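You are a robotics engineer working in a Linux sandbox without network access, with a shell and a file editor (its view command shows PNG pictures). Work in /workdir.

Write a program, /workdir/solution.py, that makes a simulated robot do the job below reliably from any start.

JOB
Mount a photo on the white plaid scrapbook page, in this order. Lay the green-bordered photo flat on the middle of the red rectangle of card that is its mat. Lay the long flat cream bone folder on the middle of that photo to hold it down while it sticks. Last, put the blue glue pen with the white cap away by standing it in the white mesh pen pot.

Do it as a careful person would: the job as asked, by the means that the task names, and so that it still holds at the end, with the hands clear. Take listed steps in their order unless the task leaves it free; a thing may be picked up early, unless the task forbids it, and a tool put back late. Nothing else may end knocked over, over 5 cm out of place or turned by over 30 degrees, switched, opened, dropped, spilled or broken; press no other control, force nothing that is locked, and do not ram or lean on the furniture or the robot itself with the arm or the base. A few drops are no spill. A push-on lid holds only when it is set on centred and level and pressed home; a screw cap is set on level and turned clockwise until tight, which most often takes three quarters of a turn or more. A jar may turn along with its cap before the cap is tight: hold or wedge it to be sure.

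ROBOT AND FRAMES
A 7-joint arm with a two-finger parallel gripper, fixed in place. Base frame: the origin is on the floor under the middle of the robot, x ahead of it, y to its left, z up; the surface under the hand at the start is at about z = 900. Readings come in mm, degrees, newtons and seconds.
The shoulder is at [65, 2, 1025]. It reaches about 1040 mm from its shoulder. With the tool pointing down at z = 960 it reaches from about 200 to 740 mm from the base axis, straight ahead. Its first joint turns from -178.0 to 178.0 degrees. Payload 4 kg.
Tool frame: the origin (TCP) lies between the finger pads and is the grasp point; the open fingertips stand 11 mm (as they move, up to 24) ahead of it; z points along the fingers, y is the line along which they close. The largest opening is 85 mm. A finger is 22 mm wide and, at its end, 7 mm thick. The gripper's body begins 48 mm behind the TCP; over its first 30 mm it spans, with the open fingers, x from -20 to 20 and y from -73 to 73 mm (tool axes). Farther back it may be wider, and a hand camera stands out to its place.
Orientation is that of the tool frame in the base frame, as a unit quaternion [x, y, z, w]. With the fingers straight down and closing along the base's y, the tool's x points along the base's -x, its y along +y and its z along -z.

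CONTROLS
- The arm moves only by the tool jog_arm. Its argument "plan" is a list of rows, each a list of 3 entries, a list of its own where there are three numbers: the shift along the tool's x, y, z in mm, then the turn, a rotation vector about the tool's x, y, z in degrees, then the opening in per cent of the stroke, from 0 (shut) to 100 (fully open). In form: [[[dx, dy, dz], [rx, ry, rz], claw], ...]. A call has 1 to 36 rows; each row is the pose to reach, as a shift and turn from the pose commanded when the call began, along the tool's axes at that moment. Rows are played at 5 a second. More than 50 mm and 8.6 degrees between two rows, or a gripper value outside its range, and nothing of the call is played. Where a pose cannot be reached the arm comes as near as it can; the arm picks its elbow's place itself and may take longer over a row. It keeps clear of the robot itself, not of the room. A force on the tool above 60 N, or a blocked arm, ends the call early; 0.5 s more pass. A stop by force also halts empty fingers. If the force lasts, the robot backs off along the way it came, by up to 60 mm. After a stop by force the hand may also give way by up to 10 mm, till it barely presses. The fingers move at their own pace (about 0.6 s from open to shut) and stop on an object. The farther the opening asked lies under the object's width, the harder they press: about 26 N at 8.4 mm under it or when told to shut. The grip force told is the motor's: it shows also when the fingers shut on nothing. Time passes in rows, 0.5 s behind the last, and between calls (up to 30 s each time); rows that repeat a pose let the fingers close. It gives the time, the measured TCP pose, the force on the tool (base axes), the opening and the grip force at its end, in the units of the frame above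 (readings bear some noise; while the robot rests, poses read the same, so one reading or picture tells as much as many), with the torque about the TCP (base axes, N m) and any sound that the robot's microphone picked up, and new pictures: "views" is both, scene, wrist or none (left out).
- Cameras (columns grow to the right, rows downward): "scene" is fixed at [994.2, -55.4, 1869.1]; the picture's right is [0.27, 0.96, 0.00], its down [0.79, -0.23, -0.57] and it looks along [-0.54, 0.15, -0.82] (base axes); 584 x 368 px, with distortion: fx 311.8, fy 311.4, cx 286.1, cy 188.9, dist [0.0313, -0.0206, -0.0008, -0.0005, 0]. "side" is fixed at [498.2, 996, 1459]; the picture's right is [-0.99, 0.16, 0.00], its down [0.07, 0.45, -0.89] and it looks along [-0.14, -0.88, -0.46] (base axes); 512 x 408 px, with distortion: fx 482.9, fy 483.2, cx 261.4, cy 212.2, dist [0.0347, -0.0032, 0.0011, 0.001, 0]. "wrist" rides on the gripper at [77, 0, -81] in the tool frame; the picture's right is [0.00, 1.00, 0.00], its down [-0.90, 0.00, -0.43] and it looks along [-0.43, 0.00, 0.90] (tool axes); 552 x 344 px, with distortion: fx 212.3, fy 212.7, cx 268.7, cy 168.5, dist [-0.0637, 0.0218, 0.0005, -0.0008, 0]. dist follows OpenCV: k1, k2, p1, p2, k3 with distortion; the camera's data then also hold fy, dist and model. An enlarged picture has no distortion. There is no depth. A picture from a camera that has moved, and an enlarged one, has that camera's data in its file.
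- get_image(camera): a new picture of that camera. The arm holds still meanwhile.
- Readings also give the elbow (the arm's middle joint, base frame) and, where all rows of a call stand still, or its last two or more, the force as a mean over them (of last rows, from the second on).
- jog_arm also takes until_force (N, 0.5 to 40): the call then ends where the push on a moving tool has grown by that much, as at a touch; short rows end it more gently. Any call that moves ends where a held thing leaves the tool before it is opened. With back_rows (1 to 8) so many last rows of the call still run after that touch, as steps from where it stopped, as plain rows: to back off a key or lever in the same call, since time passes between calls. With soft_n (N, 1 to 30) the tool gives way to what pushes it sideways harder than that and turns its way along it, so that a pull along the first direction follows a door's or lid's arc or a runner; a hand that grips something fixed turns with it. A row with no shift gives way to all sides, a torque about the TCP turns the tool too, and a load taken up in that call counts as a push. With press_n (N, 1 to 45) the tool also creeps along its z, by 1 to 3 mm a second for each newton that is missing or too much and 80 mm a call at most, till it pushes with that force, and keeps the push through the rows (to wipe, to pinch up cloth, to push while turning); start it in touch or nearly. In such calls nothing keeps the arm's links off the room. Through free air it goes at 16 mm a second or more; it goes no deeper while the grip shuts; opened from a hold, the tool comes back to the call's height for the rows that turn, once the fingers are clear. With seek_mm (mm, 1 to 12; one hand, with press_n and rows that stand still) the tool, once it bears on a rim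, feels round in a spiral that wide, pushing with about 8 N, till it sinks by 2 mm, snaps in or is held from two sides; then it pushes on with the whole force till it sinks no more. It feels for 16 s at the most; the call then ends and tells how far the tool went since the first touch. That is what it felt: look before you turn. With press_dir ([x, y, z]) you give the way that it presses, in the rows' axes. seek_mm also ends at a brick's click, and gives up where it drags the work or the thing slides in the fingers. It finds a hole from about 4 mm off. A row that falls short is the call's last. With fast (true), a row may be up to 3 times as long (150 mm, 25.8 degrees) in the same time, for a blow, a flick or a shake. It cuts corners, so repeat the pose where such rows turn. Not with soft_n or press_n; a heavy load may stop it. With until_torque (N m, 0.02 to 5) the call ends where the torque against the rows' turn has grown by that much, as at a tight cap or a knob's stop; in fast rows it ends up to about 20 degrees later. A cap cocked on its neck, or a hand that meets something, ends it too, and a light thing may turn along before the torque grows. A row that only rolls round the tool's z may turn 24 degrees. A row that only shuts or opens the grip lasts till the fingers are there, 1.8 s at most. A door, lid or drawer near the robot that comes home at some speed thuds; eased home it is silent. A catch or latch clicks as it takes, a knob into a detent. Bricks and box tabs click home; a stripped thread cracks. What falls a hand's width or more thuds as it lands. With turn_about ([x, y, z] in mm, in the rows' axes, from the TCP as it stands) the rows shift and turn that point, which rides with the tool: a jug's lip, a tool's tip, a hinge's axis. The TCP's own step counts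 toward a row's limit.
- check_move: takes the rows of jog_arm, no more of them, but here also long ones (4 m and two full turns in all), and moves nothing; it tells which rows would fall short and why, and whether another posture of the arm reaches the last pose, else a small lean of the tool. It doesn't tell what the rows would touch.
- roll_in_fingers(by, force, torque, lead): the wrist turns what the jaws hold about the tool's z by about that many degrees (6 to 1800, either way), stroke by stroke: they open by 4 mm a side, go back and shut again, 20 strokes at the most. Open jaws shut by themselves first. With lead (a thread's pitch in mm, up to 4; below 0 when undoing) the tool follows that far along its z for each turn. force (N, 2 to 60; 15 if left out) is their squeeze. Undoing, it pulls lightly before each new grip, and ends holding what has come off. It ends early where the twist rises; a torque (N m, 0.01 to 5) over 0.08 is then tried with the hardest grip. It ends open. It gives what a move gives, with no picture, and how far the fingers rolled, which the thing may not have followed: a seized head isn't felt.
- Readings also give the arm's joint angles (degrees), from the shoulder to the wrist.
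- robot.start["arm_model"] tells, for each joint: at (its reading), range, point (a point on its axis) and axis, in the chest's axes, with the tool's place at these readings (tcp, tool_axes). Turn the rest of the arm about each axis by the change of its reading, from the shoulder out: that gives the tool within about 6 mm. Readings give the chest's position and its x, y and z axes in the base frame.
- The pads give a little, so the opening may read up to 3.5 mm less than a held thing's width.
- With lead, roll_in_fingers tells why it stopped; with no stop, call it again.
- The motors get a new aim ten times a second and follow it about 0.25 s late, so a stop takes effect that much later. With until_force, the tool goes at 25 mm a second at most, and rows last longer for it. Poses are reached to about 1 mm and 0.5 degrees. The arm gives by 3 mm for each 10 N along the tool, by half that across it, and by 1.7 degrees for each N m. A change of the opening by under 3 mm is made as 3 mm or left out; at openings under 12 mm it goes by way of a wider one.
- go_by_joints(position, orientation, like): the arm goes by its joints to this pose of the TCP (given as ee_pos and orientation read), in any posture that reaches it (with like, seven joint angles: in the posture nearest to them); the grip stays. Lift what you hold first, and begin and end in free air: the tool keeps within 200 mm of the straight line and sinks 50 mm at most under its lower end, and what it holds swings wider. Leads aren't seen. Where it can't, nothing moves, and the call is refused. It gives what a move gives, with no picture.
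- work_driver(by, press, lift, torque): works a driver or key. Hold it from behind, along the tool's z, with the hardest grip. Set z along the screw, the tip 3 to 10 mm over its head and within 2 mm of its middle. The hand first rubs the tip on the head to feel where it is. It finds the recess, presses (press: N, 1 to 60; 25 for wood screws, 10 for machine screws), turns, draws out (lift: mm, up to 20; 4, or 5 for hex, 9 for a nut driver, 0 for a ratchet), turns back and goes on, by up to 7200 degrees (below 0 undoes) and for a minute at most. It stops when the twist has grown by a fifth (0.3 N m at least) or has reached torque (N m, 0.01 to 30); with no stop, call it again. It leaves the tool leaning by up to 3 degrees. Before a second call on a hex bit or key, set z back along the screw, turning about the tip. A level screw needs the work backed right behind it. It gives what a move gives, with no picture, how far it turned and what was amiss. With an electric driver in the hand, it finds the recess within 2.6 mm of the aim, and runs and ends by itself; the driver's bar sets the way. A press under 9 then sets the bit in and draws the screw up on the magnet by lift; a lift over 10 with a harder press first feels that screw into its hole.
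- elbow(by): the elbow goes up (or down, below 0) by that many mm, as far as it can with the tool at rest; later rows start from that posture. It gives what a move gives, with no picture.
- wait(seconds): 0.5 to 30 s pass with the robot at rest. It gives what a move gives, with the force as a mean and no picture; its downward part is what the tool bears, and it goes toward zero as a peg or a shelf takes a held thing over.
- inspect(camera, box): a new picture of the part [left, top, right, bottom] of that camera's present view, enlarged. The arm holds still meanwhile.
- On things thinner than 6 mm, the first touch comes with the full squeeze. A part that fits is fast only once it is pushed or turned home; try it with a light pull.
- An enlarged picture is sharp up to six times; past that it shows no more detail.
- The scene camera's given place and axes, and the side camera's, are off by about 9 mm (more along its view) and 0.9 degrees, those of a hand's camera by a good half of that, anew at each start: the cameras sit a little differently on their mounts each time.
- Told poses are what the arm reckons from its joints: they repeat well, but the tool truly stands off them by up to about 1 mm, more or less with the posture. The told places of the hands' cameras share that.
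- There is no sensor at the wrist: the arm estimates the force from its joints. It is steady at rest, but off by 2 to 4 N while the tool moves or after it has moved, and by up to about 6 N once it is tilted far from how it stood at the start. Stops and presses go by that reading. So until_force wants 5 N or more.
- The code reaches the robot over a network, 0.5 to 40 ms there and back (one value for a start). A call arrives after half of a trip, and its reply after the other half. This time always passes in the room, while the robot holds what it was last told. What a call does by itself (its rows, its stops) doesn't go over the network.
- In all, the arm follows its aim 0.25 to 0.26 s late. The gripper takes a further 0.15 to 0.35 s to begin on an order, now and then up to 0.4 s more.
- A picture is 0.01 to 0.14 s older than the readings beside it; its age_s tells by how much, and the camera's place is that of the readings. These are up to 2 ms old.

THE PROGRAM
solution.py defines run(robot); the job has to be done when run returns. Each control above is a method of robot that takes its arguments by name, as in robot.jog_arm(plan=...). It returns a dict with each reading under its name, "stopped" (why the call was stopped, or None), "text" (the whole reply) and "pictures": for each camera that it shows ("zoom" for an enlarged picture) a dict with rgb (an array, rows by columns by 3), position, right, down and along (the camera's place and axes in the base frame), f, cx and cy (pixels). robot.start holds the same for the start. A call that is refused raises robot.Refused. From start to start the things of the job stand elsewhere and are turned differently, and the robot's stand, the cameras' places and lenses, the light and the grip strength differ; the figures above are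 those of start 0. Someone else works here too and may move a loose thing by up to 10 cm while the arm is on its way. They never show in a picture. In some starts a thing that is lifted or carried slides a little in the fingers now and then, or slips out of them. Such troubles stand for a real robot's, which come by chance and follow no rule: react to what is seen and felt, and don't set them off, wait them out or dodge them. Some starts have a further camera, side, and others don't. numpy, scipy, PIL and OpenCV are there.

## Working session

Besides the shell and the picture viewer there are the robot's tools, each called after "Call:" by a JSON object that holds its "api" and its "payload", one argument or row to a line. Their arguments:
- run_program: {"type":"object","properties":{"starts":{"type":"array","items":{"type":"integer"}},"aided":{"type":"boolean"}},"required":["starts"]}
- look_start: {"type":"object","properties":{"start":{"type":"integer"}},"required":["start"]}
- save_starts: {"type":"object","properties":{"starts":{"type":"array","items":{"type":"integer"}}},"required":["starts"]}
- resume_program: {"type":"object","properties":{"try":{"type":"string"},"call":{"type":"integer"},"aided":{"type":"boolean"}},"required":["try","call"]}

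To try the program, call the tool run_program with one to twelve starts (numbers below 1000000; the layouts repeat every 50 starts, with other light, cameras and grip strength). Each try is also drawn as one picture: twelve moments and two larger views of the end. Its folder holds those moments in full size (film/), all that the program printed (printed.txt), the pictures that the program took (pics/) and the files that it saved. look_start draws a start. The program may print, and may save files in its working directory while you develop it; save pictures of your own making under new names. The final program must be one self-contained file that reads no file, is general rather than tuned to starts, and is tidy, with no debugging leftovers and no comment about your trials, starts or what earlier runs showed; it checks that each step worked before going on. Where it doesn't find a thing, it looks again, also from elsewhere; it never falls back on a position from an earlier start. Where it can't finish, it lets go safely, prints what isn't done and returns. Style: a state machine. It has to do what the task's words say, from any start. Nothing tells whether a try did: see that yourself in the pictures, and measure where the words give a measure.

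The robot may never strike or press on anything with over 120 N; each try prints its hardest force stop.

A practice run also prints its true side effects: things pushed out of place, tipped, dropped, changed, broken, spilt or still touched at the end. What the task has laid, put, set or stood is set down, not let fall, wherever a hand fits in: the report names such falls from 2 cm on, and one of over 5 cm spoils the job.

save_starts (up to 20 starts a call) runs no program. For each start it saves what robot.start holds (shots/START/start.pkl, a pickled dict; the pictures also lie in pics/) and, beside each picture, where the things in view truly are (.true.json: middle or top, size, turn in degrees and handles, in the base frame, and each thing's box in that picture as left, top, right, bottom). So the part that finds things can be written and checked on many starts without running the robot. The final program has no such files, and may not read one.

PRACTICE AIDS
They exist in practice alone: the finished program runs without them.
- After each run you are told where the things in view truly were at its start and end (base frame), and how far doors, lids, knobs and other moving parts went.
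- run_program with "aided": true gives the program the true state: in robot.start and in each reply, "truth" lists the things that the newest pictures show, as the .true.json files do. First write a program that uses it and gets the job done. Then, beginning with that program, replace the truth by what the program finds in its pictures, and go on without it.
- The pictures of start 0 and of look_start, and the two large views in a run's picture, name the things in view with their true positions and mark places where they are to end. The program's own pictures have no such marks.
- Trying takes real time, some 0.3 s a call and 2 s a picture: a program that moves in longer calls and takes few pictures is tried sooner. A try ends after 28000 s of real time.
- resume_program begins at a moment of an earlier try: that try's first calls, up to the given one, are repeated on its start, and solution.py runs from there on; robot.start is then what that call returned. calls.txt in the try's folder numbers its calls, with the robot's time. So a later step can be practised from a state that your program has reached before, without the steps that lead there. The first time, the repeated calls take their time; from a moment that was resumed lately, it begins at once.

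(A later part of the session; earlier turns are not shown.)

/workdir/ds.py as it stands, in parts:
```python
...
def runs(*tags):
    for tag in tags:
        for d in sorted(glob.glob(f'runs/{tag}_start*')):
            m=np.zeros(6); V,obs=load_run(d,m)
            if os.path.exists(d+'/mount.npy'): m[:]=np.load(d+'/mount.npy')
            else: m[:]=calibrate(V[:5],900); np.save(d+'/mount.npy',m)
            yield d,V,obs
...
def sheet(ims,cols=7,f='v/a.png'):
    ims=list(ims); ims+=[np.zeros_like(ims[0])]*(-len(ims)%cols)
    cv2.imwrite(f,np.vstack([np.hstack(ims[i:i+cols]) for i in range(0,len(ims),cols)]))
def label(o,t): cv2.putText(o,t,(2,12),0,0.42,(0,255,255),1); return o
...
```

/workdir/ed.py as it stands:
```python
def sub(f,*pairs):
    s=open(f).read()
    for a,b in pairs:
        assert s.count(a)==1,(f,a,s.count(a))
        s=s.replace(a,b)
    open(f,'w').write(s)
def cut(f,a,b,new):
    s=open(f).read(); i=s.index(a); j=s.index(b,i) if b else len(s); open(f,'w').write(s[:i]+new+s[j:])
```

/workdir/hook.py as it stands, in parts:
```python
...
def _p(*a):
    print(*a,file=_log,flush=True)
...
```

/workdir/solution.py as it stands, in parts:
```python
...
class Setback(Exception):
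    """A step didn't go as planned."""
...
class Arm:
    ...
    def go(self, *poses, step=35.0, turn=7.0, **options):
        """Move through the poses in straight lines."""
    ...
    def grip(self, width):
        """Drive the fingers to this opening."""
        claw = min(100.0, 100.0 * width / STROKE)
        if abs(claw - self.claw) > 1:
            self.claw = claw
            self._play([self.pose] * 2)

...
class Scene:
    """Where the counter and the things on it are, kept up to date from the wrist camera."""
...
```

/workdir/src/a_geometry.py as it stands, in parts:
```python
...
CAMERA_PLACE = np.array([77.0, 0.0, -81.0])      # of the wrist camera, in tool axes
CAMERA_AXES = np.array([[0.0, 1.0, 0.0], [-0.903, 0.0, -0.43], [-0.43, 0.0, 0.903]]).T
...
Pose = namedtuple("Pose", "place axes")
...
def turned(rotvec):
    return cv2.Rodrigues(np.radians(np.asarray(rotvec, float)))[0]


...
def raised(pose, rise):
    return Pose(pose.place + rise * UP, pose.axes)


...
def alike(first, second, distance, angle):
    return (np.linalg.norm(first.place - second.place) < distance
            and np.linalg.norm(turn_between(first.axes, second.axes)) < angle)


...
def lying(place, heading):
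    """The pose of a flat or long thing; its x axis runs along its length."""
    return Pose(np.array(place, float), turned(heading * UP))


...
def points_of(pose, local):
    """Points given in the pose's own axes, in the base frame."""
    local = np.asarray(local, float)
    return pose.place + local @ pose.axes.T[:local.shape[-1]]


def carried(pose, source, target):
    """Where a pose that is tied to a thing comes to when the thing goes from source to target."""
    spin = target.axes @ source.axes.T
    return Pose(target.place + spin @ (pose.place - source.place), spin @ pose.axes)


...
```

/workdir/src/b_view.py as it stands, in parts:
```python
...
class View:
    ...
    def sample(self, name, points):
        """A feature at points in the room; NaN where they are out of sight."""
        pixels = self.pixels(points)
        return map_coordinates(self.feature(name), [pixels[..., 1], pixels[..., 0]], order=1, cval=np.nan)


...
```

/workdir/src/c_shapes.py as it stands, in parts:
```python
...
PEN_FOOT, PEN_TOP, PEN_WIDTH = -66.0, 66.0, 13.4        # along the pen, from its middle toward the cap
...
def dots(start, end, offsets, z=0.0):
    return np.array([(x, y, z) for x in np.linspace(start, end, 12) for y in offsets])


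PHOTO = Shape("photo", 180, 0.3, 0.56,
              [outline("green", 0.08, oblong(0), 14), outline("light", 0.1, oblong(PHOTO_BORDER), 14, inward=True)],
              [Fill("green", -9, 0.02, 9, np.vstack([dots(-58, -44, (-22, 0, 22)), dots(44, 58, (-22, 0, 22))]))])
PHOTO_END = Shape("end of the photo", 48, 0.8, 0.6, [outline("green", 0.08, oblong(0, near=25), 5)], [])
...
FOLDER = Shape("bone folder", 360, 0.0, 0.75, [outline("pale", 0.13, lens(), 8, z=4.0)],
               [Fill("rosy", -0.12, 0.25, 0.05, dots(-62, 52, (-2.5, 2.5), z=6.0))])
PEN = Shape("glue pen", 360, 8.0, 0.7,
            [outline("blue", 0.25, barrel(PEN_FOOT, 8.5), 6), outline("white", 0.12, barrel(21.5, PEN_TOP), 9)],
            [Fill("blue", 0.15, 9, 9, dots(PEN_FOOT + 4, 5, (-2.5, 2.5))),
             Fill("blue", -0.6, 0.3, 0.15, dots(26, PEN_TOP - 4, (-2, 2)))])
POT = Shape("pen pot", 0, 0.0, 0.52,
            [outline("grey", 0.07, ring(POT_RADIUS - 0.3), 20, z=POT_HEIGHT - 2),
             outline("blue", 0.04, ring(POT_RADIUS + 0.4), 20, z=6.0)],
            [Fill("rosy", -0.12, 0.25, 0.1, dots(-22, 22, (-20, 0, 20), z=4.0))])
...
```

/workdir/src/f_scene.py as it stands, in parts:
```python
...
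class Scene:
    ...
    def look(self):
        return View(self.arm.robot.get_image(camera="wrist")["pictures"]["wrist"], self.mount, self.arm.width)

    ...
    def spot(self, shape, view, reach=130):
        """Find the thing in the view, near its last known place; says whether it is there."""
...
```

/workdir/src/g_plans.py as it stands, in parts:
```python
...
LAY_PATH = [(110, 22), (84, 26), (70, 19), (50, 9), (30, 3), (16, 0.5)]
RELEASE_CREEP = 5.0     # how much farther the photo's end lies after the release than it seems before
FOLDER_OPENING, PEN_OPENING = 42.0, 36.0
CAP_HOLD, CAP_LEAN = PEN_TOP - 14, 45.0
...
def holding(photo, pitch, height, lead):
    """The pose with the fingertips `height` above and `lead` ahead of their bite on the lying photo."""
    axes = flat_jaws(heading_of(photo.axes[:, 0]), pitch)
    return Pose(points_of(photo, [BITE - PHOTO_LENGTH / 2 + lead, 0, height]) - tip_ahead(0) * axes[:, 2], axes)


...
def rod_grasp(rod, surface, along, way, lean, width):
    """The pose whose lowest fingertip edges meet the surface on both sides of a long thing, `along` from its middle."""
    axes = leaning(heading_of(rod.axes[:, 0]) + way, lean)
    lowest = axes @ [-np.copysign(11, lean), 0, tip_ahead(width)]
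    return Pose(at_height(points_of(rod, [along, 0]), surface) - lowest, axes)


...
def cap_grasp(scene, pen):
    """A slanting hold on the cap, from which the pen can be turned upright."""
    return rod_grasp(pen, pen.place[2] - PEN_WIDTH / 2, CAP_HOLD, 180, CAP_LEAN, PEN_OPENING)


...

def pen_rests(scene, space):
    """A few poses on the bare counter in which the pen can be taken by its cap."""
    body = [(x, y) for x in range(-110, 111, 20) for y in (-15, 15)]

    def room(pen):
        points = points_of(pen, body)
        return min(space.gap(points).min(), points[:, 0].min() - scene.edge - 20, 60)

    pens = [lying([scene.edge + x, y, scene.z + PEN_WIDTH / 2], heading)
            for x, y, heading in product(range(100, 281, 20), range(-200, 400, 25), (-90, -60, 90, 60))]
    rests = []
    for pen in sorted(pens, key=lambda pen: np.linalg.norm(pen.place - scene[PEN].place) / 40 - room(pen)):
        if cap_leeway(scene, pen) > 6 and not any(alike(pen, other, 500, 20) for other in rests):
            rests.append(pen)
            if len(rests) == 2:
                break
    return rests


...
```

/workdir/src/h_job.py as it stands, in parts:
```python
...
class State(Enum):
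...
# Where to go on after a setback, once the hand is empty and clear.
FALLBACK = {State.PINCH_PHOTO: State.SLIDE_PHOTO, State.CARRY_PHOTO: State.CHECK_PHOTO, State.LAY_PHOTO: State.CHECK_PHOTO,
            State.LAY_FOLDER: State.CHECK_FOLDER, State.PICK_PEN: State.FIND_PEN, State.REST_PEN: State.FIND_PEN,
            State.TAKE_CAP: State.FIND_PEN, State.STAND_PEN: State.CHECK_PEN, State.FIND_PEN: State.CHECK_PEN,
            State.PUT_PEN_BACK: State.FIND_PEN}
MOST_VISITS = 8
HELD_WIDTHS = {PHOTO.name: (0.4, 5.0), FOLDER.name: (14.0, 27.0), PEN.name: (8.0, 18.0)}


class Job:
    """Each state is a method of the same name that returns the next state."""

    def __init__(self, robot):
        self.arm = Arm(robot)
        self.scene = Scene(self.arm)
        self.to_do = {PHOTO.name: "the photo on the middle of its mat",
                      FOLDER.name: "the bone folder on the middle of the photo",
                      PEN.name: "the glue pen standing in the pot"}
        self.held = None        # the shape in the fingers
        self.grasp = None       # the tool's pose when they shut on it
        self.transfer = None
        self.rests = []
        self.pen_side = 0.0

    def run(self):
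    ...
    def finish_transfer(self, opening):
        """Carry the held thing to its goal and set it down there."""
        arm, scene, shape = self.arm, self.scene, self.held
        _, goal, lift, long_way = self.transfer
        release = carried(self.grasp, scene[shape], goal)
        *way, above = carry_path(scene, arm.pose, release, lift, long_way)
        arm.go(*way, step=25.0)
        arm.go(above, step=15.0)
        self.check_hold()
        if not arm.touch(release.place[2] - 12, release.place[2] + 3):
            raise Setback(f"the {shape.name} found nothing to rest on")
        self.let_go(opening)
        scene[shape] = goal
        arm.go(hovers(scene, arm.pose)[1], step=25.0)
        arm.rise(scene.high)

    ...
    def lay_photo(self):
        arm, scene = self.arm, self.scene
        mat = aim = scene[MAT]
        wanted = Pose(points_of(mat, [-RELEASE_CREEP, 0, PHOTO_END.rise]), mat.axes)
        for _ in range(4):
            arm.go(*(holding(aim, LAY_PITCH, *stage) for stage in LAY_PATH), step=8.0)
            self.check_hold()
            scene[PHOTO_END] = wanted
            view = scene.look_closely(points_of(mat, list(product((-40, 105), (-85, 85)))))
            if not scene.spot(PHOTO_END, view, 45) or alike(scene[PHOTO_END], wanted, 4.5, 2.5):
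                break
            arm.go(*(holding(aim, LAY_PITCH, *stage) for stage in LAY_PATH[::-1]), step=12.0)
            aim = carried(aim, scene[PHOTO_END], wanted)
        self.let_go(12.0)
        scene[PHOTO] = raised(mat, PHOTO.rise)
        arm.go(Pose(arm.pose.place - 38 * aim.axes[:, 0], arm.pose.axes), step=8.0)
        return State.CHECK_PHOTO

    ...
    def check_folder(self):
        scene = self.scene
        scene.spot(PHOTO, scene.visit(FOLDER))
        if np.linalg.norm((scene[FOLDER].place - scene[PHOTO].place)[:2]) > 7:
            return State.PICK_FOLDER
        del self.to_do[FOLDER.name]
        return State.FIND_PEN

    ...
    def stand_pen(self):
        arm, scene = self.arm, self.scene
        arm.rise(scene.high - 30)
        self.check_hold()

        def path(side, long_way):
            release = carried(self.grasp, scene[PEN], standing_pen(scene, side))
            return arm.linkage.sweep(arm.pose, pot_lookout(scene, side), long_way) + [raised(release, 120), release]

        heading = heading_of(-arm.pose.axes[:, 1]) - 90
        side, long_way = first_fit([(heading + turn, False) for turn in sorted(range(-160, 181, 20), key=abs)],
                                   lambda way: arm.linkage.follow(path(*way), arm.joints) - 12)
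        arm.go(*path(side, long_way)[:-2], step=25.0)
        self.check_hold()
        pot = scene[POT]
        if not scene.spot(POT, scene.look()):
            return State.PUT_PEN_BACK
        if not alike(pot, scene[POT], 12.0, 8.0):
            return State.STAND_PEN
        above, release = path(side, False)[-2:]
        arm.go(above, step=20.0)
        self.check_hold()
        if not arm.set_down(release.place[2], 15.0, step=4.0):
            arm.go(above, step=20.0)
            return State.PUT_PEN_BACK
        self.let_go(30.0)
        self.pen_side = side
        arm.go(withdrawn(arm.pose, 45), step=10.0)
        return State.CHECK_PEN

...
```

```bash
cd /workdir && cat > t13.py <<'E'
import glob,re,collections
C=collections.defaultdict(set)
for d in sorted(glob.glob('runs/01[1-9]_start*')):
    st=''
    for l in open(d+'/log.txt'):
        if l[0]!=' ': st=l.strip()
        m=re.match(r'     truth moved (.*?) \[',l)
        if m: C[st,m[1]].add(d[5:].replace('_start',':'))
for k,v in sorted(C.items()): print(k,len(v),sorted(v)[:8] if len(v)<12 else '')
E
python t13.py; grep -h -A3 "^CHECK_PEN" runs/015_start3[0-3]/log.txt | head -5 | cut -c1-120
```

```text
('CARRY_PHOTO', 'green matted photo') 40 
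('CHECK_PEN', 'glue pen') 6 ['011:3', '011:4', '012:11', '012:16', '014:27', '014:29']
('LAY_FOLDER', 'bone folder') 39 
('LAY_FOLDER', 'red matted photo') 15 
('LAY_PHOTO', 'green matted photo') 40 
('LAY_PHOTO', 'red matted photo') 1 ['011:6']
('PICK_FOLDER', 'bone folder') 9 ['012:9', '013:20', '014:27', '014:28', '014:29', '014:75', '015:32', '015:34']
('REST_PEN', 'glue pen') 38 
('SLIDE_PHOTO', 'bone folder') 1 ['011:4']
('SLIDE_PHOTO', 'green matted photo') 40 
('STAND_PEN', 'glue pen') 38 
CHECK_PEN
  #103 jog_a8 t215 [259.0, 296.5, 1159.5] F [-1.4, 1.1, -0.6] w 30.0 q [26, -14, 8, 119, -52, 65, -88]  
  #104 jog_a2 t216 [258.9, 296.4, 1159.3] F [-1.5, 1.1, -0.7] w 85.2 q [26, -14, 8, 119, -52, 65, -88]  
  #105 go_by t222 [240.4, 465.1, 1160.3] F [-2.0, 0.0, -2.0] w 85.2 q [67, 7, -2, 83, 0, 64, 0]  
--
```

```bash
cd /workdir && grep -B12 -A8 "truth moved bone folder" runs/011_start4/log.txt | cut -c1-170 | head -34; echo; grep -B2 -A1 "truth moved red" runs/01[3-5]*/log.txt | cut -c1-150 | grep -E "moved red" | head -20
```

```text
     find pen pot 1 [306.4, 189.3, 900.0] 0.0 s0.83 err 0.4 3.3 0.0
  #15 go_by t48 [319.1, 4.9, 1093.2] F [-0.3, -0.2, 1.4] w 85.2 q [0, -7, 0, 104, 0, 82, 3]  
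  #16 jog_a2 t50 [319.5, 5.5, 1093.6] F [0.1, 0.1, 0.1] w 34.5 q [0, -7, 0, 104, 0, 82, 3]  
  #17 jog_a3 t51 [318.8, 5.1, 1003.5] F [0.3, 0.3, -0.1] w 34.5 q [0, -3, 0, 118, 0, 65, 3]  
  #18 get_image
     find photo 1 [321.3, -20.0, 900.3] 94.2 s0.91 err 1.3 0.0 0.5
     find pen pot 1 [304.1, 190.7, 900.0] 0.0 s0.62 err -1.9 4.7 0.0
  #19 jog_a4 t53 [319.6, 5.1, 935.3] F [2.4, -0.8, 0.0] w 34.5 q [0, 2, 0, 127, 0, 50, 3]  
  #20 jog_a21 t56 [319.9, 5.0, 924.7] F [1.8, -0.8, -0.4] w 34.5 q [0, 3, 0, 128, 0, 48, 3] stopped in row 11: the force on the tool changed by as much as was asked; the 
  #21 get_image
     confirm photo [321.4, -20.5, 900.3] 94.1 s1.00 err 1.4 -0.5 0.5
     truth moved green matted photo [320.0, -20.0, 900.0] -> [193.0, -74.0, 900.0] None None
     truth moved bone folder [178.0, 34.0, 903.0] -> [172.0, 36.0, 903.0] -95.0 0
  #22 jog_a25 t61 [214.7, -63.2, 924.4] F [1.5, 0.2, 6.1] w 34.8 q [-17, -10, 4, 140, 0, 48, -38]  
  #23 jog_a6 t63 [215.1, -62.6, 1033.0] F [0.0, 0.4, 0.9] w 34.5 q [-10, -19, 7, 124, 2, 75, -42]  
PINCH_PHOTO
  #24 get_image
     find photo 1 [193.7, -74.8, 900.3] 30.3 s0.79 err 0.7 -0.8 0.2
     find pen pot 1 [307.1, 183.9, 900.0] 0.0 s0.26 err 1.1 -2.1 0.0
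  #25 jog_a15 t67 [84.4, -138.7, 899.4] F [2.1, -1.1, 2.0] w 34.5 q [2, -104, 105, 117, 19, 87, 6]  
  #26 jog_a6 t69 [127.1, -112.4, 901.1] F [1.5, -1.3, -0.1] w 34.5 q [2, -105, 107, 125, 21, 78, 4]  
--
  #60 jog_a2 t148 [177.7, 92.2, 1090.0] F [-1.2, 0.0, 0.9] w 41.6 q [49, -13, -3, 111, 7, 94, -148]  
  #61 jog_a3 t149 [178.1, 92.2, 997.2] F [-1.5, 0.7, 0.3] w 41.6 q [47, -9, -4, 126, 7, 75, -150]  
  #62 get_image
     find bone folder 1 [172.7, 37.2, 900.0] -94.6 s0.95 err 0.7 1.2 0.4
     find pen pot 1 [356.5, 60.1, 900.0] 0.0 s0.34 err 50.5 -125.9 0.0
  #63 jog_a5 t151 [175.2, 77.6, 932.7] F [-0.6, 0.0, 0.5] w 41.6 q [46, -4, -4, 136, 9, 60, -151]  
  #64 jog_a11 t153 [175.1, 77.4, 924.6] F [-1.0, 0.6, 1.3] w 41.6 q [46, -3, -5, 137, 9, 58, -151] stopped in row 7: the force on the tool changed by as much as was asked
  #65 jog_a1 t154 [175.5, 77.5, 926.9] F [-0.7, 0.7, 0.8] w 41.6 q [46, -3, -5, 137, 9, 58, -151]  
  #66 get_image
     confirm bone folder [172.8, 37.3, 900.0] -94.6 s1.00 err 0.8 1.3 0.4
  #67 jog_a2 t155 [175.5, 77.5, 926.8] F [-0.7, 0.8, 1.2] w 21.2 q [46, -3, -5, 137, 9, 58, -151]  
LAY_FOLDER

runs/013_start19/log.txt:     truth moved red matted photo [685.0, 45.0, 903.0] -> [684.0, 45.0, 903.0] None None
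runs/013_start24/log.txt:     truth moved red matted photo [685.0, 95.0, 903.0] -> [685.0, 94.0, 903.0] None None
runs/014_start27/log.txt:     truth moved red matted photo [685.0, -5.0, 903.0] -> [684.0, -4.0, 903.0] None None
runs/014_start28/log.txt:     truth moved red matted photo [685.0, 45.0, 903.0] -> [685.0, 44.0, 903.0] None None
runs/014_start64/log.txt:     truth moved red matted photo [735.0, 45.0, 903.0] -> [734.0, 45.0, 903.0] None None
runs/015_start35/log.txt:     truth moved red matted photo [735.0, 45.0, 903.0] -> [734.0, 46.0, 903.0] None None
runs/015_start36/log.txt:     truth moved red matted photo [685.0, -5.0, 903.0] -> [686.0, -5.0, 903.0] None None
runs/015_start36/log.txt:     truth moved red matted photo [686.0, -5.0, 903.0] -> [685.0, -5.0, 903.0] None None
runs/015_start37/log.txt:     truth moved red matted photo [735.0, 45.0, 903.0] -> [734.0, 46.0, 903.0] None None
```

```bash
cd /workdir && cat dev.py | head -30; cat > t14.py <<'E'
from ds import *
ims=[]
for d,V,obs in runs('015'):
    v=[v for v in V if v.state=='STAND_PEN'][-1]
    im=cv2.imread(v.file); ims.append(label(cv2.resize(im,None,fx=.7,fy=.7),d[5:]))
sheet(ims[:8],4)
E
python t14.py
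```

```text
import glob,json,os,time,sys
src=''.join(open(f).read() for f in sorted(glob.glob('/workdir/src/*.py')))
exec(src)
from cam import loadpic
def truths(s):
    T={}
    for f in glob.glob(f'/workdir/shots/{s%50}/pics/*.true.json'):
        for t in json.load(open(f))['things']: T[t['name']]=t
    return T
def getviews(run,mount,width=0):
    fs=sorted(glob.glob(run+'/pics/*wrist.png')+glob.glob(run+'/pics/*zoom.png'))
    return [View(loadpic(f),mount,85 if '000_' in f else width) for f in fs]
def rgbo(v,pts):
    px=v.pixels(pts).astype(np.float32)
    return np.clip(cv2.remap(np.exp(v.logs)-12,px[...,0],px[...,1],cv2.INTER_LINEAR),0,255).astype(np.uint8)[...,::-1].copy()
```

View /workdir/v/a.png

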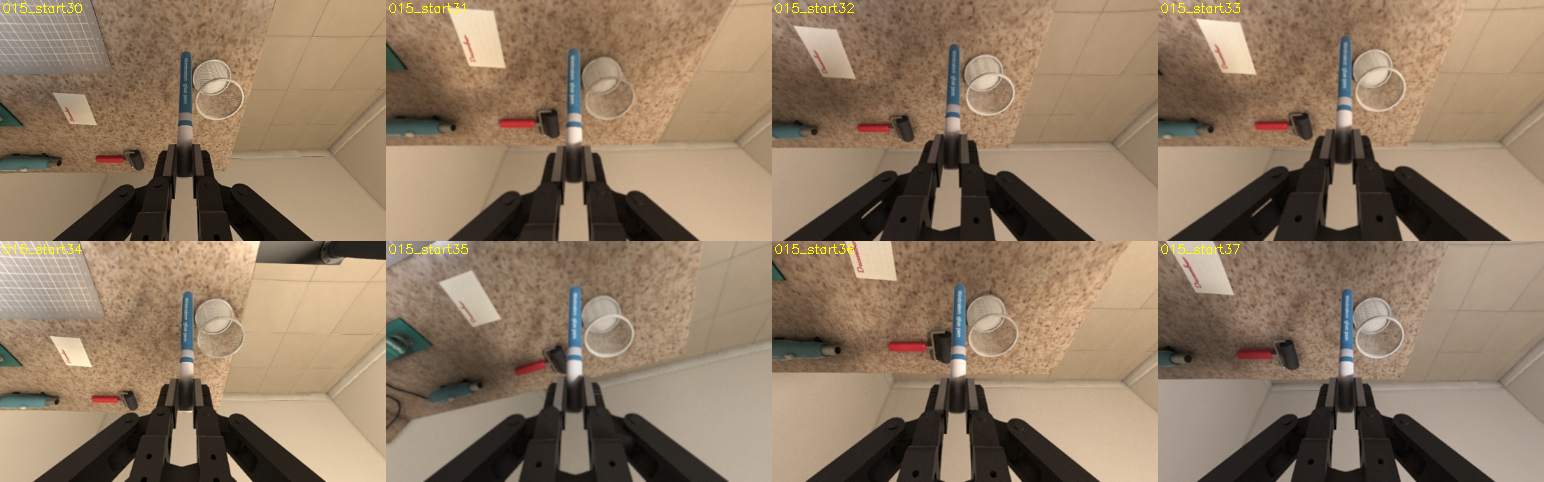

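```bash
cd /workdir && cat > e.py <<'E'
from ed import *
sub('src/g_plans.py',
("RELEASE_CREEP = 5.0 ","RELEASE_CREEP = 6.0 "),
('''def pen_rests(scene, space):''','''def drooped(pen, angle):
    """The pen, swung foot down about the hold on its cap."""
    axes = pen.axes @ turned([0, -angle, 0])
    return Pose(points_of(pen, [CAP_HOLD, 0]) - CAP_HOLD * axes[:, 0], axes)


def droop_in(view, pen):
    """How far the held pen has swung down from this pose, judged by where the blue of its barrel ends."""
    foot = dots(PEN_FOOT + 8, PEN_FOOT + 20, (-2, 2))
    return next((angle for angle in range(0, 71, 2)
                 if np.mean(view.sample("blue", points_of(drooped(pen, angle), foot)) > 0.05) > 0.7), 0)


def pen_rests(scene, space):'''))
sub('src/h_job.py',
('''FALLBACK = {State.PINCH_PHOTO: State.SLIDE_PHOTO, State.CARRY_PHOTO: State.CHECK_PHOTO, State.LAY_PHOTO: State.CHECK_PHOTO,
            State.LAY_FOLDER: State.CHECK_FOLDER, State.PICK_PEN: State.FIND_PEN, State.REST_PEN: State.FIND_PEN,
            State.TAKE_CAP: State.FIND_PEN, State.STAND_PEN: State.CHECK_PEN, State.FIND_PEN: State.CHECK_PEN,
            State.PUT_PEN_BACK: State.FIND_PEN}
MOST_VISITS = 8''','''FALLBACK = {
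    State.PINCH_PHOTO: State.SLIDE_PHOTO,
    State.CARRY_PHOTO: State.CHECK_PHOTO,
    State.LAY_PHOTO: State.CHECK_PHOTO,
    State.LAY_FOLDER: State.CHECK_FOLDER,
    State.FIND_PEN: State.CHECK_PEN,
    State.PICK_PEN: State.FIND_PEN,
    State.REST_PEN: State.FIND_PEN,
    State.TAKE_CAP: State.FIND_PEN,
    State.STAND_PEN: State.CHECK_PEN,
    State.PUT_PEN_BACK: State.FIND_PEN,
}
MOST_VISITS = 10        # to any one state'''),
("        self.transfer = None\n        self.rests = []\n        self.pen_side = 0.0\n",
 "        self.transfer = None    # the plan for a thing that has been taken up and not yet set down\n        self.rests = []         # where the pen may be laid for a new grip\n        self.pen_side = 0.0     # the heading toward which it leans in the pot\n"),
("        scene[shape] = goal\n","        scene[shape], self.transfer = goal, None\n"),
("alike(scene[PHOTO_END], wanted, 4.5, 2.5)","alike(scene[PHOTO_END], wanted, 8.0, 3.0)"),
("        if np.linalg.norm((scene[FOLDER].place - scene[PHOTO].place)[:2]) > 7:\n",
 "        if self.transfer or np.linalg.norm((scene[FOLDER].place - scene[PHOTO].place)[:2]) > 6:\n"),
('''        pot = scene[POT]
        if not scene.spot(POT, scene.look()):
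            return State.PUT_PEN_BACK
''','''        pot, pen, view = scene[POT], carried(scene[PEN], self.grasp, arm.pose), scene.look()
        droop = droop_in(view, pen)
        if droop:
            self.grasp = carried(arm.pose, drooped(pen, droop + 2), scene[PEN])
            return State.STAND_PEN
        if not scene.spot(POT, view):
            return State.PUT_PEN_BACK
'''))
E
python e.py; cat > t14.py <<'E'
from ds import *
# nominal in-hand pen: from a synthetic cap grasp
pen=lying([400,0,906.7],90); g=rod_grasp(pen,900,CAP_HOLD,180,CAP_LEAN,PEN_OPENING); g=raised(g,1.5)
for d,V,obs in runs('012','013','014','015'):
    vs=[v for v in V if v.state=='STAND_PEN']
    if not vs: continue
    v=vs[-1]
    ax=v.told_axes@CAMERA_AXES.T; tool=Pose(v.told_place-ax@CAMERA_PLACE,ax)
    p=carried(pen,g,tool)
    prof=v.sample('blue',points_of(p,[(x,0) for x in np.arange(-90,-30,1.)]))
    print(d[5:],'blue from',-90+np.argmax(prof>0.05),'level %.2f bg %.2f'%(np.median(prof[35:]),np.median(prof[:15])),[droop_in(v,drooped(p,-a)) for a in (0,2,4,6,10,20,40)])
E
python t14.py
```

```text
012_start11 blue from -90 level -0.11 bg -0.21 [0, 0, 0, 0, 0, 0, 0]
012_start13 blue from -61 level -0.07 bg -0.16 [0, 0, 0, 0, 0, 0, 0]
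012_start14 blue from -57 level -0.05 bg -0.14 [0, 0, 0, 0, 0, 0, 0]
012_start16 blue from -90 level -0.06 bg -0.15 [0, 0, 0, 0, 0, 0, 0]
012_start17 blue from -90 level -0.11 bg -0.19 [0, 0, 0, 0, 0, 0, 0]
012_start6 blue from -90 level -0.13 bg -0.22 [0, 0, 0, 0, 0, 0, 0]
012_start8 blue from -90 level -0.18 bg -0.23 [0, 0, 0, 0, 0, 0, 0]
012_start9 blue from -90 level -0.11 bg -0.18 [0, 0, 0, 0, 0, 0, 0]
013_start18 blue from -90 level -0.08 bg -0.13 [0, 0, 0, 0, 0, 0, 0]
013_start19 blue from -63 level -0.04 bg -0.14 [0, 0, 0, 0, 0, 0, 0]
013_start21 blue from -60 level 0.01 bg -0.08 [0, 0, 0, 0, 0, 0, 0]
013_start22 blue from -90 level -0.08 bg -0.14 [0, 0, 0, 0, 0, 0, 0]
013_start23 blue from -90 level -0.15 bg -0.24 [0, 0, 0, 0, 0, 0, 0]
013_start24 blue from -90 level -0.11 bg -0.16 [0, 0, 0, 0, 0, 0, 0]
013_start25 blue from -90 level -0.06 bg -0.17 [0, 0, 0, 0, 0, 0, 0]
014_start20 blue from -90 level -0.11 bg -0.20 [0, 0, 0, 0, 0, 0, 0]
014_start26 blue from -51 level -0.01 bg -0.09 [0, 0, 0, 0, 0, 0, 0]
014_start27 blue from -90 level -0.08 bg -0.15 [0, 0, 0, 0, 0, 0, 0]
014_start28 blue from -90 level -0.10 bg -0.20 [0, 0, 0, 0, 0, 0, 0]
014_start29 blue from -90 level -0.04 bg -0.11 [0, 0, 0, 0, 0, 0, 0]
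014_start56 blue from -90 level -0.06 bg -0.13 [0, 0, 0, 0, 0, 0, 0]
014_start64 blue from -90 level -0.22 bg -0.31 [0, 0, 0, 0, 0, 0, 0]
014_start75 blue from -42 level -0.09 bg -0.16 [0, 0, 0, 0, 0, 0, 0]
015_start30 blue from -70 level 0.12 bg -0.47 [0, 0, 0, 0, 2, 12, 32]
015_start31 blue from -70 level 0.15 bg -0.49 [0, 0, 0, 0, 2, 12, 32]
015_start32 blue from -69 level 0.16 bg -0.46 [0, 0, 0, 0, 4, 14, 34]
015_start33 blue from -66 level 0.26 bg -0.47 [0, 0, 0, 2, 6, 16, 36]
015_start34 blue from -70 level 0.17 bg -0.45 [0, 0, 0, 0, 2, 12, 32]
015_start35 blue from -69 level 0.44 bg -0.38 [0, 0, 0, 0, 2, 12, 32]
015_start36 blue from -70 level 0.16 bg -0.47 [0, 0, 0, 0, 2, 12, 32]
015_start37 blue from -68 level 0.61 bg -0.33 [0, 0, 0, 0, 4, 14, 34]
015_start38 blue from -69 level 0.12 bg -0.46 [0, 0, 0, 0, 2, 12, 32]
015_start39 blue from -70 level 0.15 bg -0.39 [0, 0, 0, 0, 2, 12, 32]
```

```bash
cd /workdir && cat > t15.py <<'E'
from ds import *
ims=[]
for d,V,obs in list(runs('014'))[:4]+list(runs('015'))[:4]:
    v=[v for v in V if v.state=='STAND_PEN'][-1]
    im=cv2.imread(v.file); ims.append(label(cv2.resize(im,None,fx=.7,fy=.7),d[5:])); print(v.file,os.path.getsize(v.file),len(V))
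sheet(ims[:8],4)
E
python t15.py; cat cam.py | head -20
```

```text
runs/014_start20/pics/126_wrist.png 244674 30
runs/014_start26/pics/143_wrist.png 287534 34
runs/014_start27/pics/138_wrist.png 270472 33
runs/014_start28/pics/138_wrist.png 252012 33
runs/015_start30/pics/123_wrist.png 255702 29
runs/015_start31/pics/125_wrist.png 244633 31
runs/015_start32/pics/136_wrist.png 249761 32
runs/015_start33/pics/159_wrist.png 250835 37
import numpy as np,cv2,pickle,json,glob
def project(c,P):
    P=np.asarray(P,float); d=P-np.asarray(c['position'])
    z=d@np.asarray(c['along']); x=d@np.asarray(c['right'])/z; y=d@np.asarray(c['down'])/z
    k=c.get('dist'); 
    if k is not None:
        k1,k2,p1,p2,k3=k; r2=x*x+y*y; g=1+k1*r2+k2*r2**2+k3*r2**3
        x,y=x*g+2*p1*x*y+p2*(r2+2*x*x), y*g+p1*(r2+2*y*y)+2*p2*x*y
    return np.stack([c['cx']+c['f']*x,c['cy']+c.get('fy',c['f'])*y],-1),z
def ray(c,uv):
    uv=np.asarray(uv,float).reshape(-1,1,2)
    K=np.array([[c['f'],0,c['cx']],[0,c.get('fy',c['f']),c['cy']],[0,0,1]])
    n=cv2.undistortPoints(uv,K,np.asarray(c.get('dist',np.zeros(5)),float)).reshape(-1,2)
    return n[:,:1]*np.asarray(c['right'])+n[:,1:]*np.asarray(c['down'])+np.asarray(c['along'])
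def onz(c,uv,z):
    r=ray(c,uv); p=np.asarray(c['position']); return p+r*((z-p[2])/r[:,2:])
def ortho(c,x0,x1,y0,y1,z=900,s=1.0):
    X,Y=np.meshgrid(np.arange(x0,x1,s),np.arange(y0,y1,s),indexing='ij')
    uv,d=project(c,np.stack([X,Y,np.full_like(X,z,dtype=float)],-1))
    uv[d<10]=-10
```

View /workdir/v/a.png

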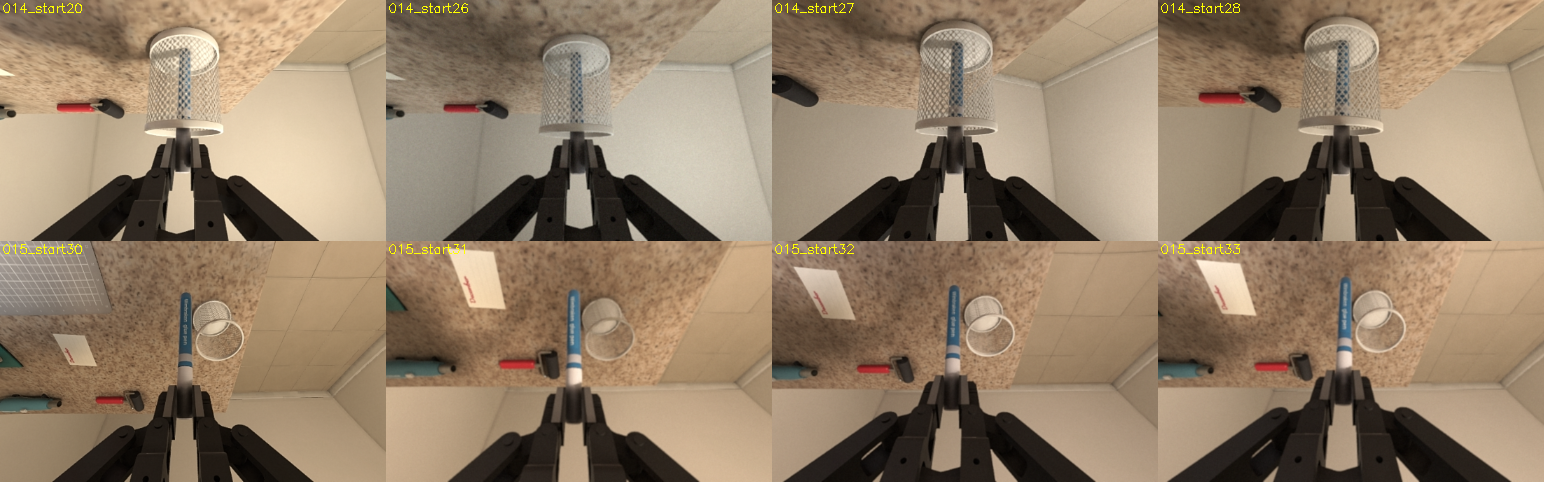

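```bash
cd /workdir && sed -i 's/v=vs\[-1\]/v=vs[0]/' t14.py && python t14.py | head -24
```

```text
012_start11 blue from -68 level 0.30 bg -0.39 [0, 0, 0, 0, 4, 14, 34]
012_start13 blue from -70 level 0.20 bg -0.31 [0, 0, 0, 0, 2, 12, 32]
012_start14 blue from -69 level 0.63 bg -0.39 [0, 0, 0, 0, 2, 12, 32]
012_start16 blue from -70 level 0.19 bg -0.34 [0, 0, 0, 0, 4, 14, 34]
012_start17 blue from -69 level 0.12 bg -0.33 [0, 0, 0, 0, 2, 12, 32]
012_start6 blue from -68 level 0.68 bg -0.48 [0, 0, 0, 0, 2, 12, 32]
012_start8 blue from -68 level 0.18 bg -0.45 [0, 0, 0, 0, 4, 14, 34]
012_start9 blue from -68 level 0.18 bg -0.38 [0, 0, 0, 0, 4, 14, 34]
013_start18 blue from -69 level 0.37 bg -0.35 [0, 0, 0, 0, 4, 14, 34]
013_start19 blue from -69 level 0.19 bg -0.35 [0, 0, 0, 0, 2, 12, 32]
013_start21 blue from -69 level 0.26 bg -0.30 [0, 0, 0, 0, 4, 14, 34]
013_start22 blue from -69 level 0.18 bg -0.32 [0, 0, 0, 0, 2, 12, 32]
013_start23 blue from -67 level 0.12 bg -0.40 [0, 0, 0, 0, 4, 14, 34]
013_start24 blue from -68 level 0.21 bg -0.35 [0, 0, 0, 0, 4, 14, 34]
013_start25 blue from -68 level 0.23 bg -0.39 [0, 0, 0, 0, 4, 14, 34]
014_start20 blue from -71 level 0.14 bg -0.37 [0, 0, 0, 0, 2, 12, 32]
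014_start26 blue from -70 level 0.40 bg -0.31 [0, 0, 0, 0, 2, 12, 32]
014_start27 blue from -68 level 0.44 bg -0.38 [0, 0, 0, 0, 4, 14, 34]
014_start28 blue from -70 level 0.25 bg -0.41 [0, 0, 0, 0, 4, 14, 34]
014_start29 blue from -72 level 0.21 bg -0.27 [0, 0, 0, 0, 2, 12, 32]
014_start56 blue from -70 level 0.46 bg -0.36 [0, 0, 0, 0, 2, 12, 32]
014_start64 blue from -69 level 0.05 bg -0.59 [0, 0, 0, 0, 4, 14, 34]
014_start75 blue from -69 level 0.47 bg -0.37 [0, 0, 0, 0, 4, 14, 34]
015_start30 blue from -70 level 0.12 bg -0.47 [0, 0, 0, 0, 2, 12, 32]
```

```bash
cd /workdir && cat > e.py <<'E'
from ed import *
sub('src/g_plans.py',("dots(PEN_FOOT + 8, PEN_FOOT + 20, (-2, 2))","dots(PEN_FOOT - 2, PEN_FOOT + 6, (-2, 2))"),(" > 0.05) > 0.7), 0)"," > 0) > 0.7), 0)"))
sub('src/h_job.py',("        if droop:\n","        if droop > 8:\n"),("drooped(pen, droop + 2)","drooped(pen, droop)"))
E
python e.py; python t14.py | cut -d'[' -f2 | sort | uniq -c
cat >> hook.py <<'E'
# ---- faults, by start-independent switch
_FAULT=__FAULT__
if 'putback' in _FAULT:
    _spot=Scene.spot; _n=[0]
    def _s(self,shape,view,reach=130):
        import inspect as _i
        if shape is POT and _i.stack()[1].function=='stand_pen' and not _n[0]:
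            _n[0]=1; _p('     NOTE fault: pot unseen'); return False
        return _spot(self,shape,view,reach)
    Scene.spot=_s
if 'droop' in _FAULT:
    _tc=Job.take_cap
    def _t(self):
        global CAP_LEAN
        CAP_LEAN=62.0
        r=_tc(self); CAP_LEAN=45.0
        self.grasp=raised(cap_grasp(self.scene,self.scene[PEN]),1.5); _p('     NOTE fault: droop')
        return r
    Job.take_cap=_t
if 'dropphoto' in _FAULT:
    _cp=Job.carry_photo; _m=[0]
    def _c2(self):
        if not _m[0]:
            _m[0]=1; ph=self.scene[PHOTO]
            self.arm.go(holding(ph,8,40,3),holding(ph,22,80,60),step=15.0,turn=4.0); self.arm.grip(20); _p('     NOTE fault: photo dropped')
            raise Setback('dropped')
        return _cp(self)
    Job.carry_photo=_c2
E
cat > build.sh <<'E'
#!/bin/bash
cd /workdir
if [ "$1" = dev ]; then cat src/*.py hook.py | sed "s/__FAULT__/'$2'/" > solution.py; else cat src/*.py > solution.py; fi
python -c "import ast;ast.parse(open('solution.py').read())"; wc -l solution.py
E
./build.sh dev putback,dropphoto
```

```text
      9 0, 0, 2, 4, 8, 18, 38]
     24 0, 2, 4, 6, 10, 20, 40]
1444 solution.py
```

Call:
{"api": "run_program", "payload": {
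  "starts": [4,12],
  "aided": true
}}

```text
start 4: the program ran to its end; ended at 336 s after 168 calls; force stops 0; side effects: none; picture: runs/016_start4/film.png
truly, at the start (base frame, mm): green matted photo middle [320.0, -20.0, 900.0], its own corners [[271.0, 47.0, 900.0], [280.0, -93.0, 900.0], [369.0, -87.0, 900.0], [360.0, 53.0, 900.0]], 100% lying open; red matted photo middle [685.0, -5.0, 903.0], its own corners [[642.0, -76.0, 903.0], [767.0, -14.0, 903.0], [728.0, 66.0, 903.0], [602.0, 4.0, 903.0]], 100% lying open; bone folder middle [178.0, 34.0, 903.0], turned -86.0 degrees; glue pen middle [682.0, -297.0, 909.0], turned -84.0 degrees; pen pot middle [306.0, 186.0, 949.0], turned -11.0 degrees; tape gun cover middle [285.0, -388.0, 934.0], turned to -0.0 degrees (shut 0.0, open 120.0); adhesive roll middle [311.0, -359.0, 910.0], turned 0.0 degrees; bow tail middle [534.0, -220.0, 906.0]; paper bell middle [549.0, -223.0, 905.0], turned 0.0 degrees; tape gun middle [291.0, -422.0, 915.0], turned 0.0 degrees; round paper ornament middle [558.0, -140.0, 905.0], turned 0.0 degrees; striped paper ornament middle [570.0, -182.0, 905.0], turned 1.0 degrees; bow tail middle [575.0, -202.0, 904.0]; tape gun roller middle [393.0, -441.0, 919.0], turned to 0.0 degrees (shut 0.0, open 360.0); bow tail middle [571.0, -255.0, 903.0]; tape gun trigger middle [230.0, -473.0, 917.0], slid to -0.0 (shut 0.0, open 6.0)
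truly, at the end (base frame, mm): green matted photo middle [686.0, -5.0, 904.0], its own corners [[729.0, 66.0, 904.0], [603.0, 4.0, 904.0], [642.0, -76.0, 904.0], [768.0, -14.0, 904.0]], 100% lying open; red matted photo middle [685.0, -5.0, 903.0], its own corners [[642.0, -76.0, 903.0], [767.0, -14.0, 903.0], [728.0, 66.0, 903.0], [602.0, 4.0, 903.0]], 100% lying open; bone folder middle [686.0, -5.0, 907.0], turned 26.0 degrees; glue pen middle [305.0, 164.0, 965.0], turned -1.0 degrees; pen pot middle [306.0, 186.0, 949.0], turned -11.0 degrees; pen cap middle [305.0, 154.0, 1012.0], turned -1.0 degrees; top drawer middle [407.0, 350.0, 779.0], slid to 0.0 (shut 0.0, open 475.0); rubber roller middle [480.0, 560.0, 916.0], turned to 0.0 degrees (shut 0.0, open 360.0); journaling card middle [600.0, 360.0, 900.0], its own corners [[567.0, 413.0, 900.0], [558.0, 313.0, 900.0], [634.0, 307.0, 900.0], [642.0, 406.0, 900.0]], 100% lying open
truly, parts that move: tape gun cover turns from 0 (shut) to 120 (open) degrees: -0 at the start, -0 to -0 on the way, -0 at the end; tape gun roller turns from 0 (shut) to 360 (open) degrees: 0 at the start, 0 to 0 on the way, 0 at the end; tape gun trigger slides from 0 (shut) to 6 (open) mm: -0 at the start, -0 to -0 on the way, -0 at the end; top drawer slides from 0 (shut) to 475 (open) mm: 0 at the start, 0 to 0 on the way, 0 at the end; embosser lever turns from 0 (shut) to 30 (open) degrees: -0 at the start, -0 to -0 on the way, -0 at the end; rubber roller turns from 0 (shut) to 360 (open) degrees: 0 at the start, 0 to 0 on the way, 0 at the end; left cupboard door turns from 0 (shut) to 108 (open) degrees: 0 at the start, 0 to 0 on the way, 0 at the end
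CARRY_PHOTO: dropped
All done.

start 12: the program ran to its end; ended at 317 s after 151 calls; force stops 0; side effects: none; picture: runs/016_start12/film.png
truly, at the start (base frame, mm): green matted photo middle [370.0, 30.0, 900.0], its own corners [[321.0, 97.0, 900.0], [330.0, -43.0, 900.0], [419.0, -37.0, 900.0], [410.0, 103.0, 900.0]], 100% lying open; red matted photo middle [735.0, 45.0, 903.0], its own corners [[692.0, -26.0, 903.0], [817.0, 36.0, 903.0], [778.0, 116.0, 903.0], [652.0, 54.0, 903.0]], 100% lying open; bone folder middle [267.0, 316.0, 903.0], turned 92.0 degrees; glue pen middle [732.0, -247.0, 909.0], turned -84.0 degrees; pen pot middle [358.0, 324.0, 949.0], turned -49.0 degrees; round paper ornament middle [608.0, -90.0, 905.0], turned 0.0 degrees; striped paper ornament middle [620.0, -132.0, 905.0], turned 1.0 degrees; bow tail middle [584.0, -170.0, 906.0]; paper bell middle [599.0, -173.0, 905.0], turned 0.0 degrees
truly, at the end (base frame, mm): green matted photo middle [734.0, 47.0, 904.0], its own corners [[778.0, 118.0, 904.0], [652.0, 57.0, 904.0], [691.0, -23.0, 904.0], [817.0, 38.0, 904.0]], 100% lying open; red matted photo middle [734.0, 45.0, 903.0], its own corners [[691.0, -26.0, 903.0], [817.0, 36.0, 903.0], [777.0, 116.0, 903.0], [652.0, 54.0, 903.0]], 100% lying open; bone folder middle [736.0, 47.0, 907.0], turned 26.0 degrees; glue pen middle [357.0, 302.0, 965.0], turned 0.0 degrees; pen pot middle [358.0, 324.0, 949.0], turned -49.0 degrees; pen cap middle [357.0, 292.0, 1012.0], turned 0.0 degrees; rubber roller middle [530.0, 610.0, 916.0], turned to 0.0 degrees (shut 0.0, open 360.0); top drawer middle [457.0, 400.0, 779.0], slid to 0.0 (shut 0.0, open 475.0); journaling card middle [650.0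, 410.0, 900.0], its own corners [[617.0, 463.0, 900.0], [608.0, 363.0, 900.0], [684.0, 357.0, 900.0], [692.0, 456.0, 900.0]], 100% lying open; brayer roller middle [601.0, 609.0, 910.0], turned -90.0 degrees
truly, parts that move: tape gun cover turns from 0 (shut) to 120 (open) degrees: -0 at the start, -0 to -0 on the way, -0 at the end; tape gun trigger slides from 0 (shut) to 6 (open) mm: -0 at the start, -0 to -0 on the way, -0 at the end; tape gun roller turns from 0 (shut) to 360 (open) degrees: 0 at the start, 0 to 0 on the way, 0 at the end; rubber roller turns from 0 (shut) to 360 (open) degrees: 0 at the start, 0 to 0 on the way, 0 at the end; top drawer slides from 0 (shut) to 475 (open) mm: 0 at the start, 0 to 0 on the way, 0 at the end; left cupboard door turns from 0 (shut) to 108 (open) degrees: 0 at the start, 0 to 0 on the way, 0 at the end; second drawer slides from 0 (shut) to 475 (open) mm: 0 at the start, 0 to 0 on the way, 0 at the end
CARRY_PHOTO: dropped
All done.
```

```bash
cd /workdir && python s.py 016; grep -A14 "^PUT_PEN_BACK" runs/016_start4/log.txt | cut -c1-170; ./build.sh dev droop
```

```text
016_start4 S sl pi cP sl pi ca la cP pF lF cF fN pN rN fN tc sN PUT_PEN_BACK fN tc sN cN
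     S find bone folder 5 [672.9, -87.5, 900.0] 45.4 s0.69 err 494.9 -121.5 131.4
     sl find bone folder 1 [521.7, -19.7, 900.0] -132.6 s0.45 err 343.7 -53.7 -46.6
     sl find pen pot 1 [304.3, 190.8, 900.0] 0.0 s0.62 err -1.7 4.8 0.0
     pi truth moved green matted photo [195.0, -75.0, 901.0] -> [241.0, -46.0, 956.0] None None
     pi truth moved green matted photo [241.0, -46.0, 956.0] -> [241.0, -46.0, 938.0] None None
     pi NOTE fault: photo dropped
     pi truth moved green matted photo [241.0, -46.0, 938.0] -> [240.0, -47.0, 935.0] None None
     pi truth moved green matted photo [240.0, -47.0, 935.0] -> [248.0, -41.0, 900.0] None None
     cP #34 go_by_joints REFUSED it found no way there; nothing moved
     sl find bone folder 1 [550.6, 16.3, 900.0] -47.9 s0.00 err 378.6 -19.7 46.1
     pF find bone folder 1 [699.7, -209.4, 900.0] -132.5 s0.62 err 530.7 -246.4 -34.5
     pF find bone folder 1 [700.4, -209.1, 900.0] -132.2 s0.67 err 531.4 -246.1 -34.2
     lF INHAND bone folder [33.2  0.6 33.4] -> [31.3 -0.2 34.2]
     fN #123 go_by_joints REFUSED it found no way there; nothing moved
     sN NOTE fault: pot unseen
     fN #146 go_by_joints REFUSED it found no way there; nothing moved
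016_start12 S sl pi cP sl pi ca la cP pF lF cF fN pN rN fN tc sN PUT_PEN_BACK fN tc sN cN
     S find pen pot 5 [358.1, 323.3, 900.0] 0.0 s0.58 err 0.1 -0.7 0.0
     pi truth moved green matted photo [245.0, -83.0, 900.0] -> [293.0, -57.0, 957.0] None None
     pi truth moved green matted photo [293.0, -57.0, 957.0] -> [293.0, -57.0, 937.0] None None
     pi NOTE fault: photo dropped
     pi truth moved green matted photo [292.0, -57.0, 935.0] -> [298.0, -54.0, 900.0] None None
     sN NOTE fault: pot unseen
PUT_PEN_BACK
     truth moved glue pen [362.0, 128.0, 1084.0] -> [400.0, -155.0, 945.0] -1.0 90
  #138 jog_a17 t271 [402.0, -89.5, 964.6] F [-1.3, 0.8, 0.7] w 14.0 q [22, 21, 2, 116, 44, 68, -136]  
     truth moved glue pen [400.0, -155.0, 945.0] -> [399.0, -154.0, 907.0] -1.0 90
  #139 jog_a34 t278 [401.4, -88.9, 926.5] F [-1.5, 1.6, 0.5] w 14.0 q [22, 26, 3, 118, 46, 63, -142] stopped in row 30: the force on the tool changed by as much as was as
  #140 jog_a2 t279 [401.4, -88.9, 926.6] F [-1.6, 1.2, -0.1] w 35.6 q [22, 26, 3, 118, 46, 63, -142]  
  #141 jog_a3 t281 [401.7, -46.7, 984.0] F [0.0, 0.3, 0.2] w 35.6 q [26, 21, 0, 111, 40, 75, -137]  
  #142 jog_a8 t283 [401.4, -46.8, 1090.2] F [-1.2, 1.7, 1.1] w 35.6 q [27, 13, 1, 100, 38, 90, -124]  
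  #143 jog_a2 t284 [401.6, -47.2, 1090.1] F [-1.3, 1.8, 0.5] w 84.8 q [27, 13, 1, 100, 38, 90, -124]  
  #144 go_by t292 [265.0, 155.0, 1089.6] F [2.2, -1.0, 1.1] w 84.8 q [36, -26, 0, 122, 0, 59, 0]  
  #145 get_image
     find pen pot 1 [307.3, 186.9, 900.0] -0.0 s0.98 err 1.3 0.9 -0.0
FIND_PEN
  #146 go_by_joints REFUSED it found no way there; nothing moved
  #147 jog_a13 t295 [354.9, -131.2, 1089.7] F [0.7, 2.0, -0.6] w 84.8 q [7, -18, 20, 117, 12, 55, -14]  
1444 solution.py
```

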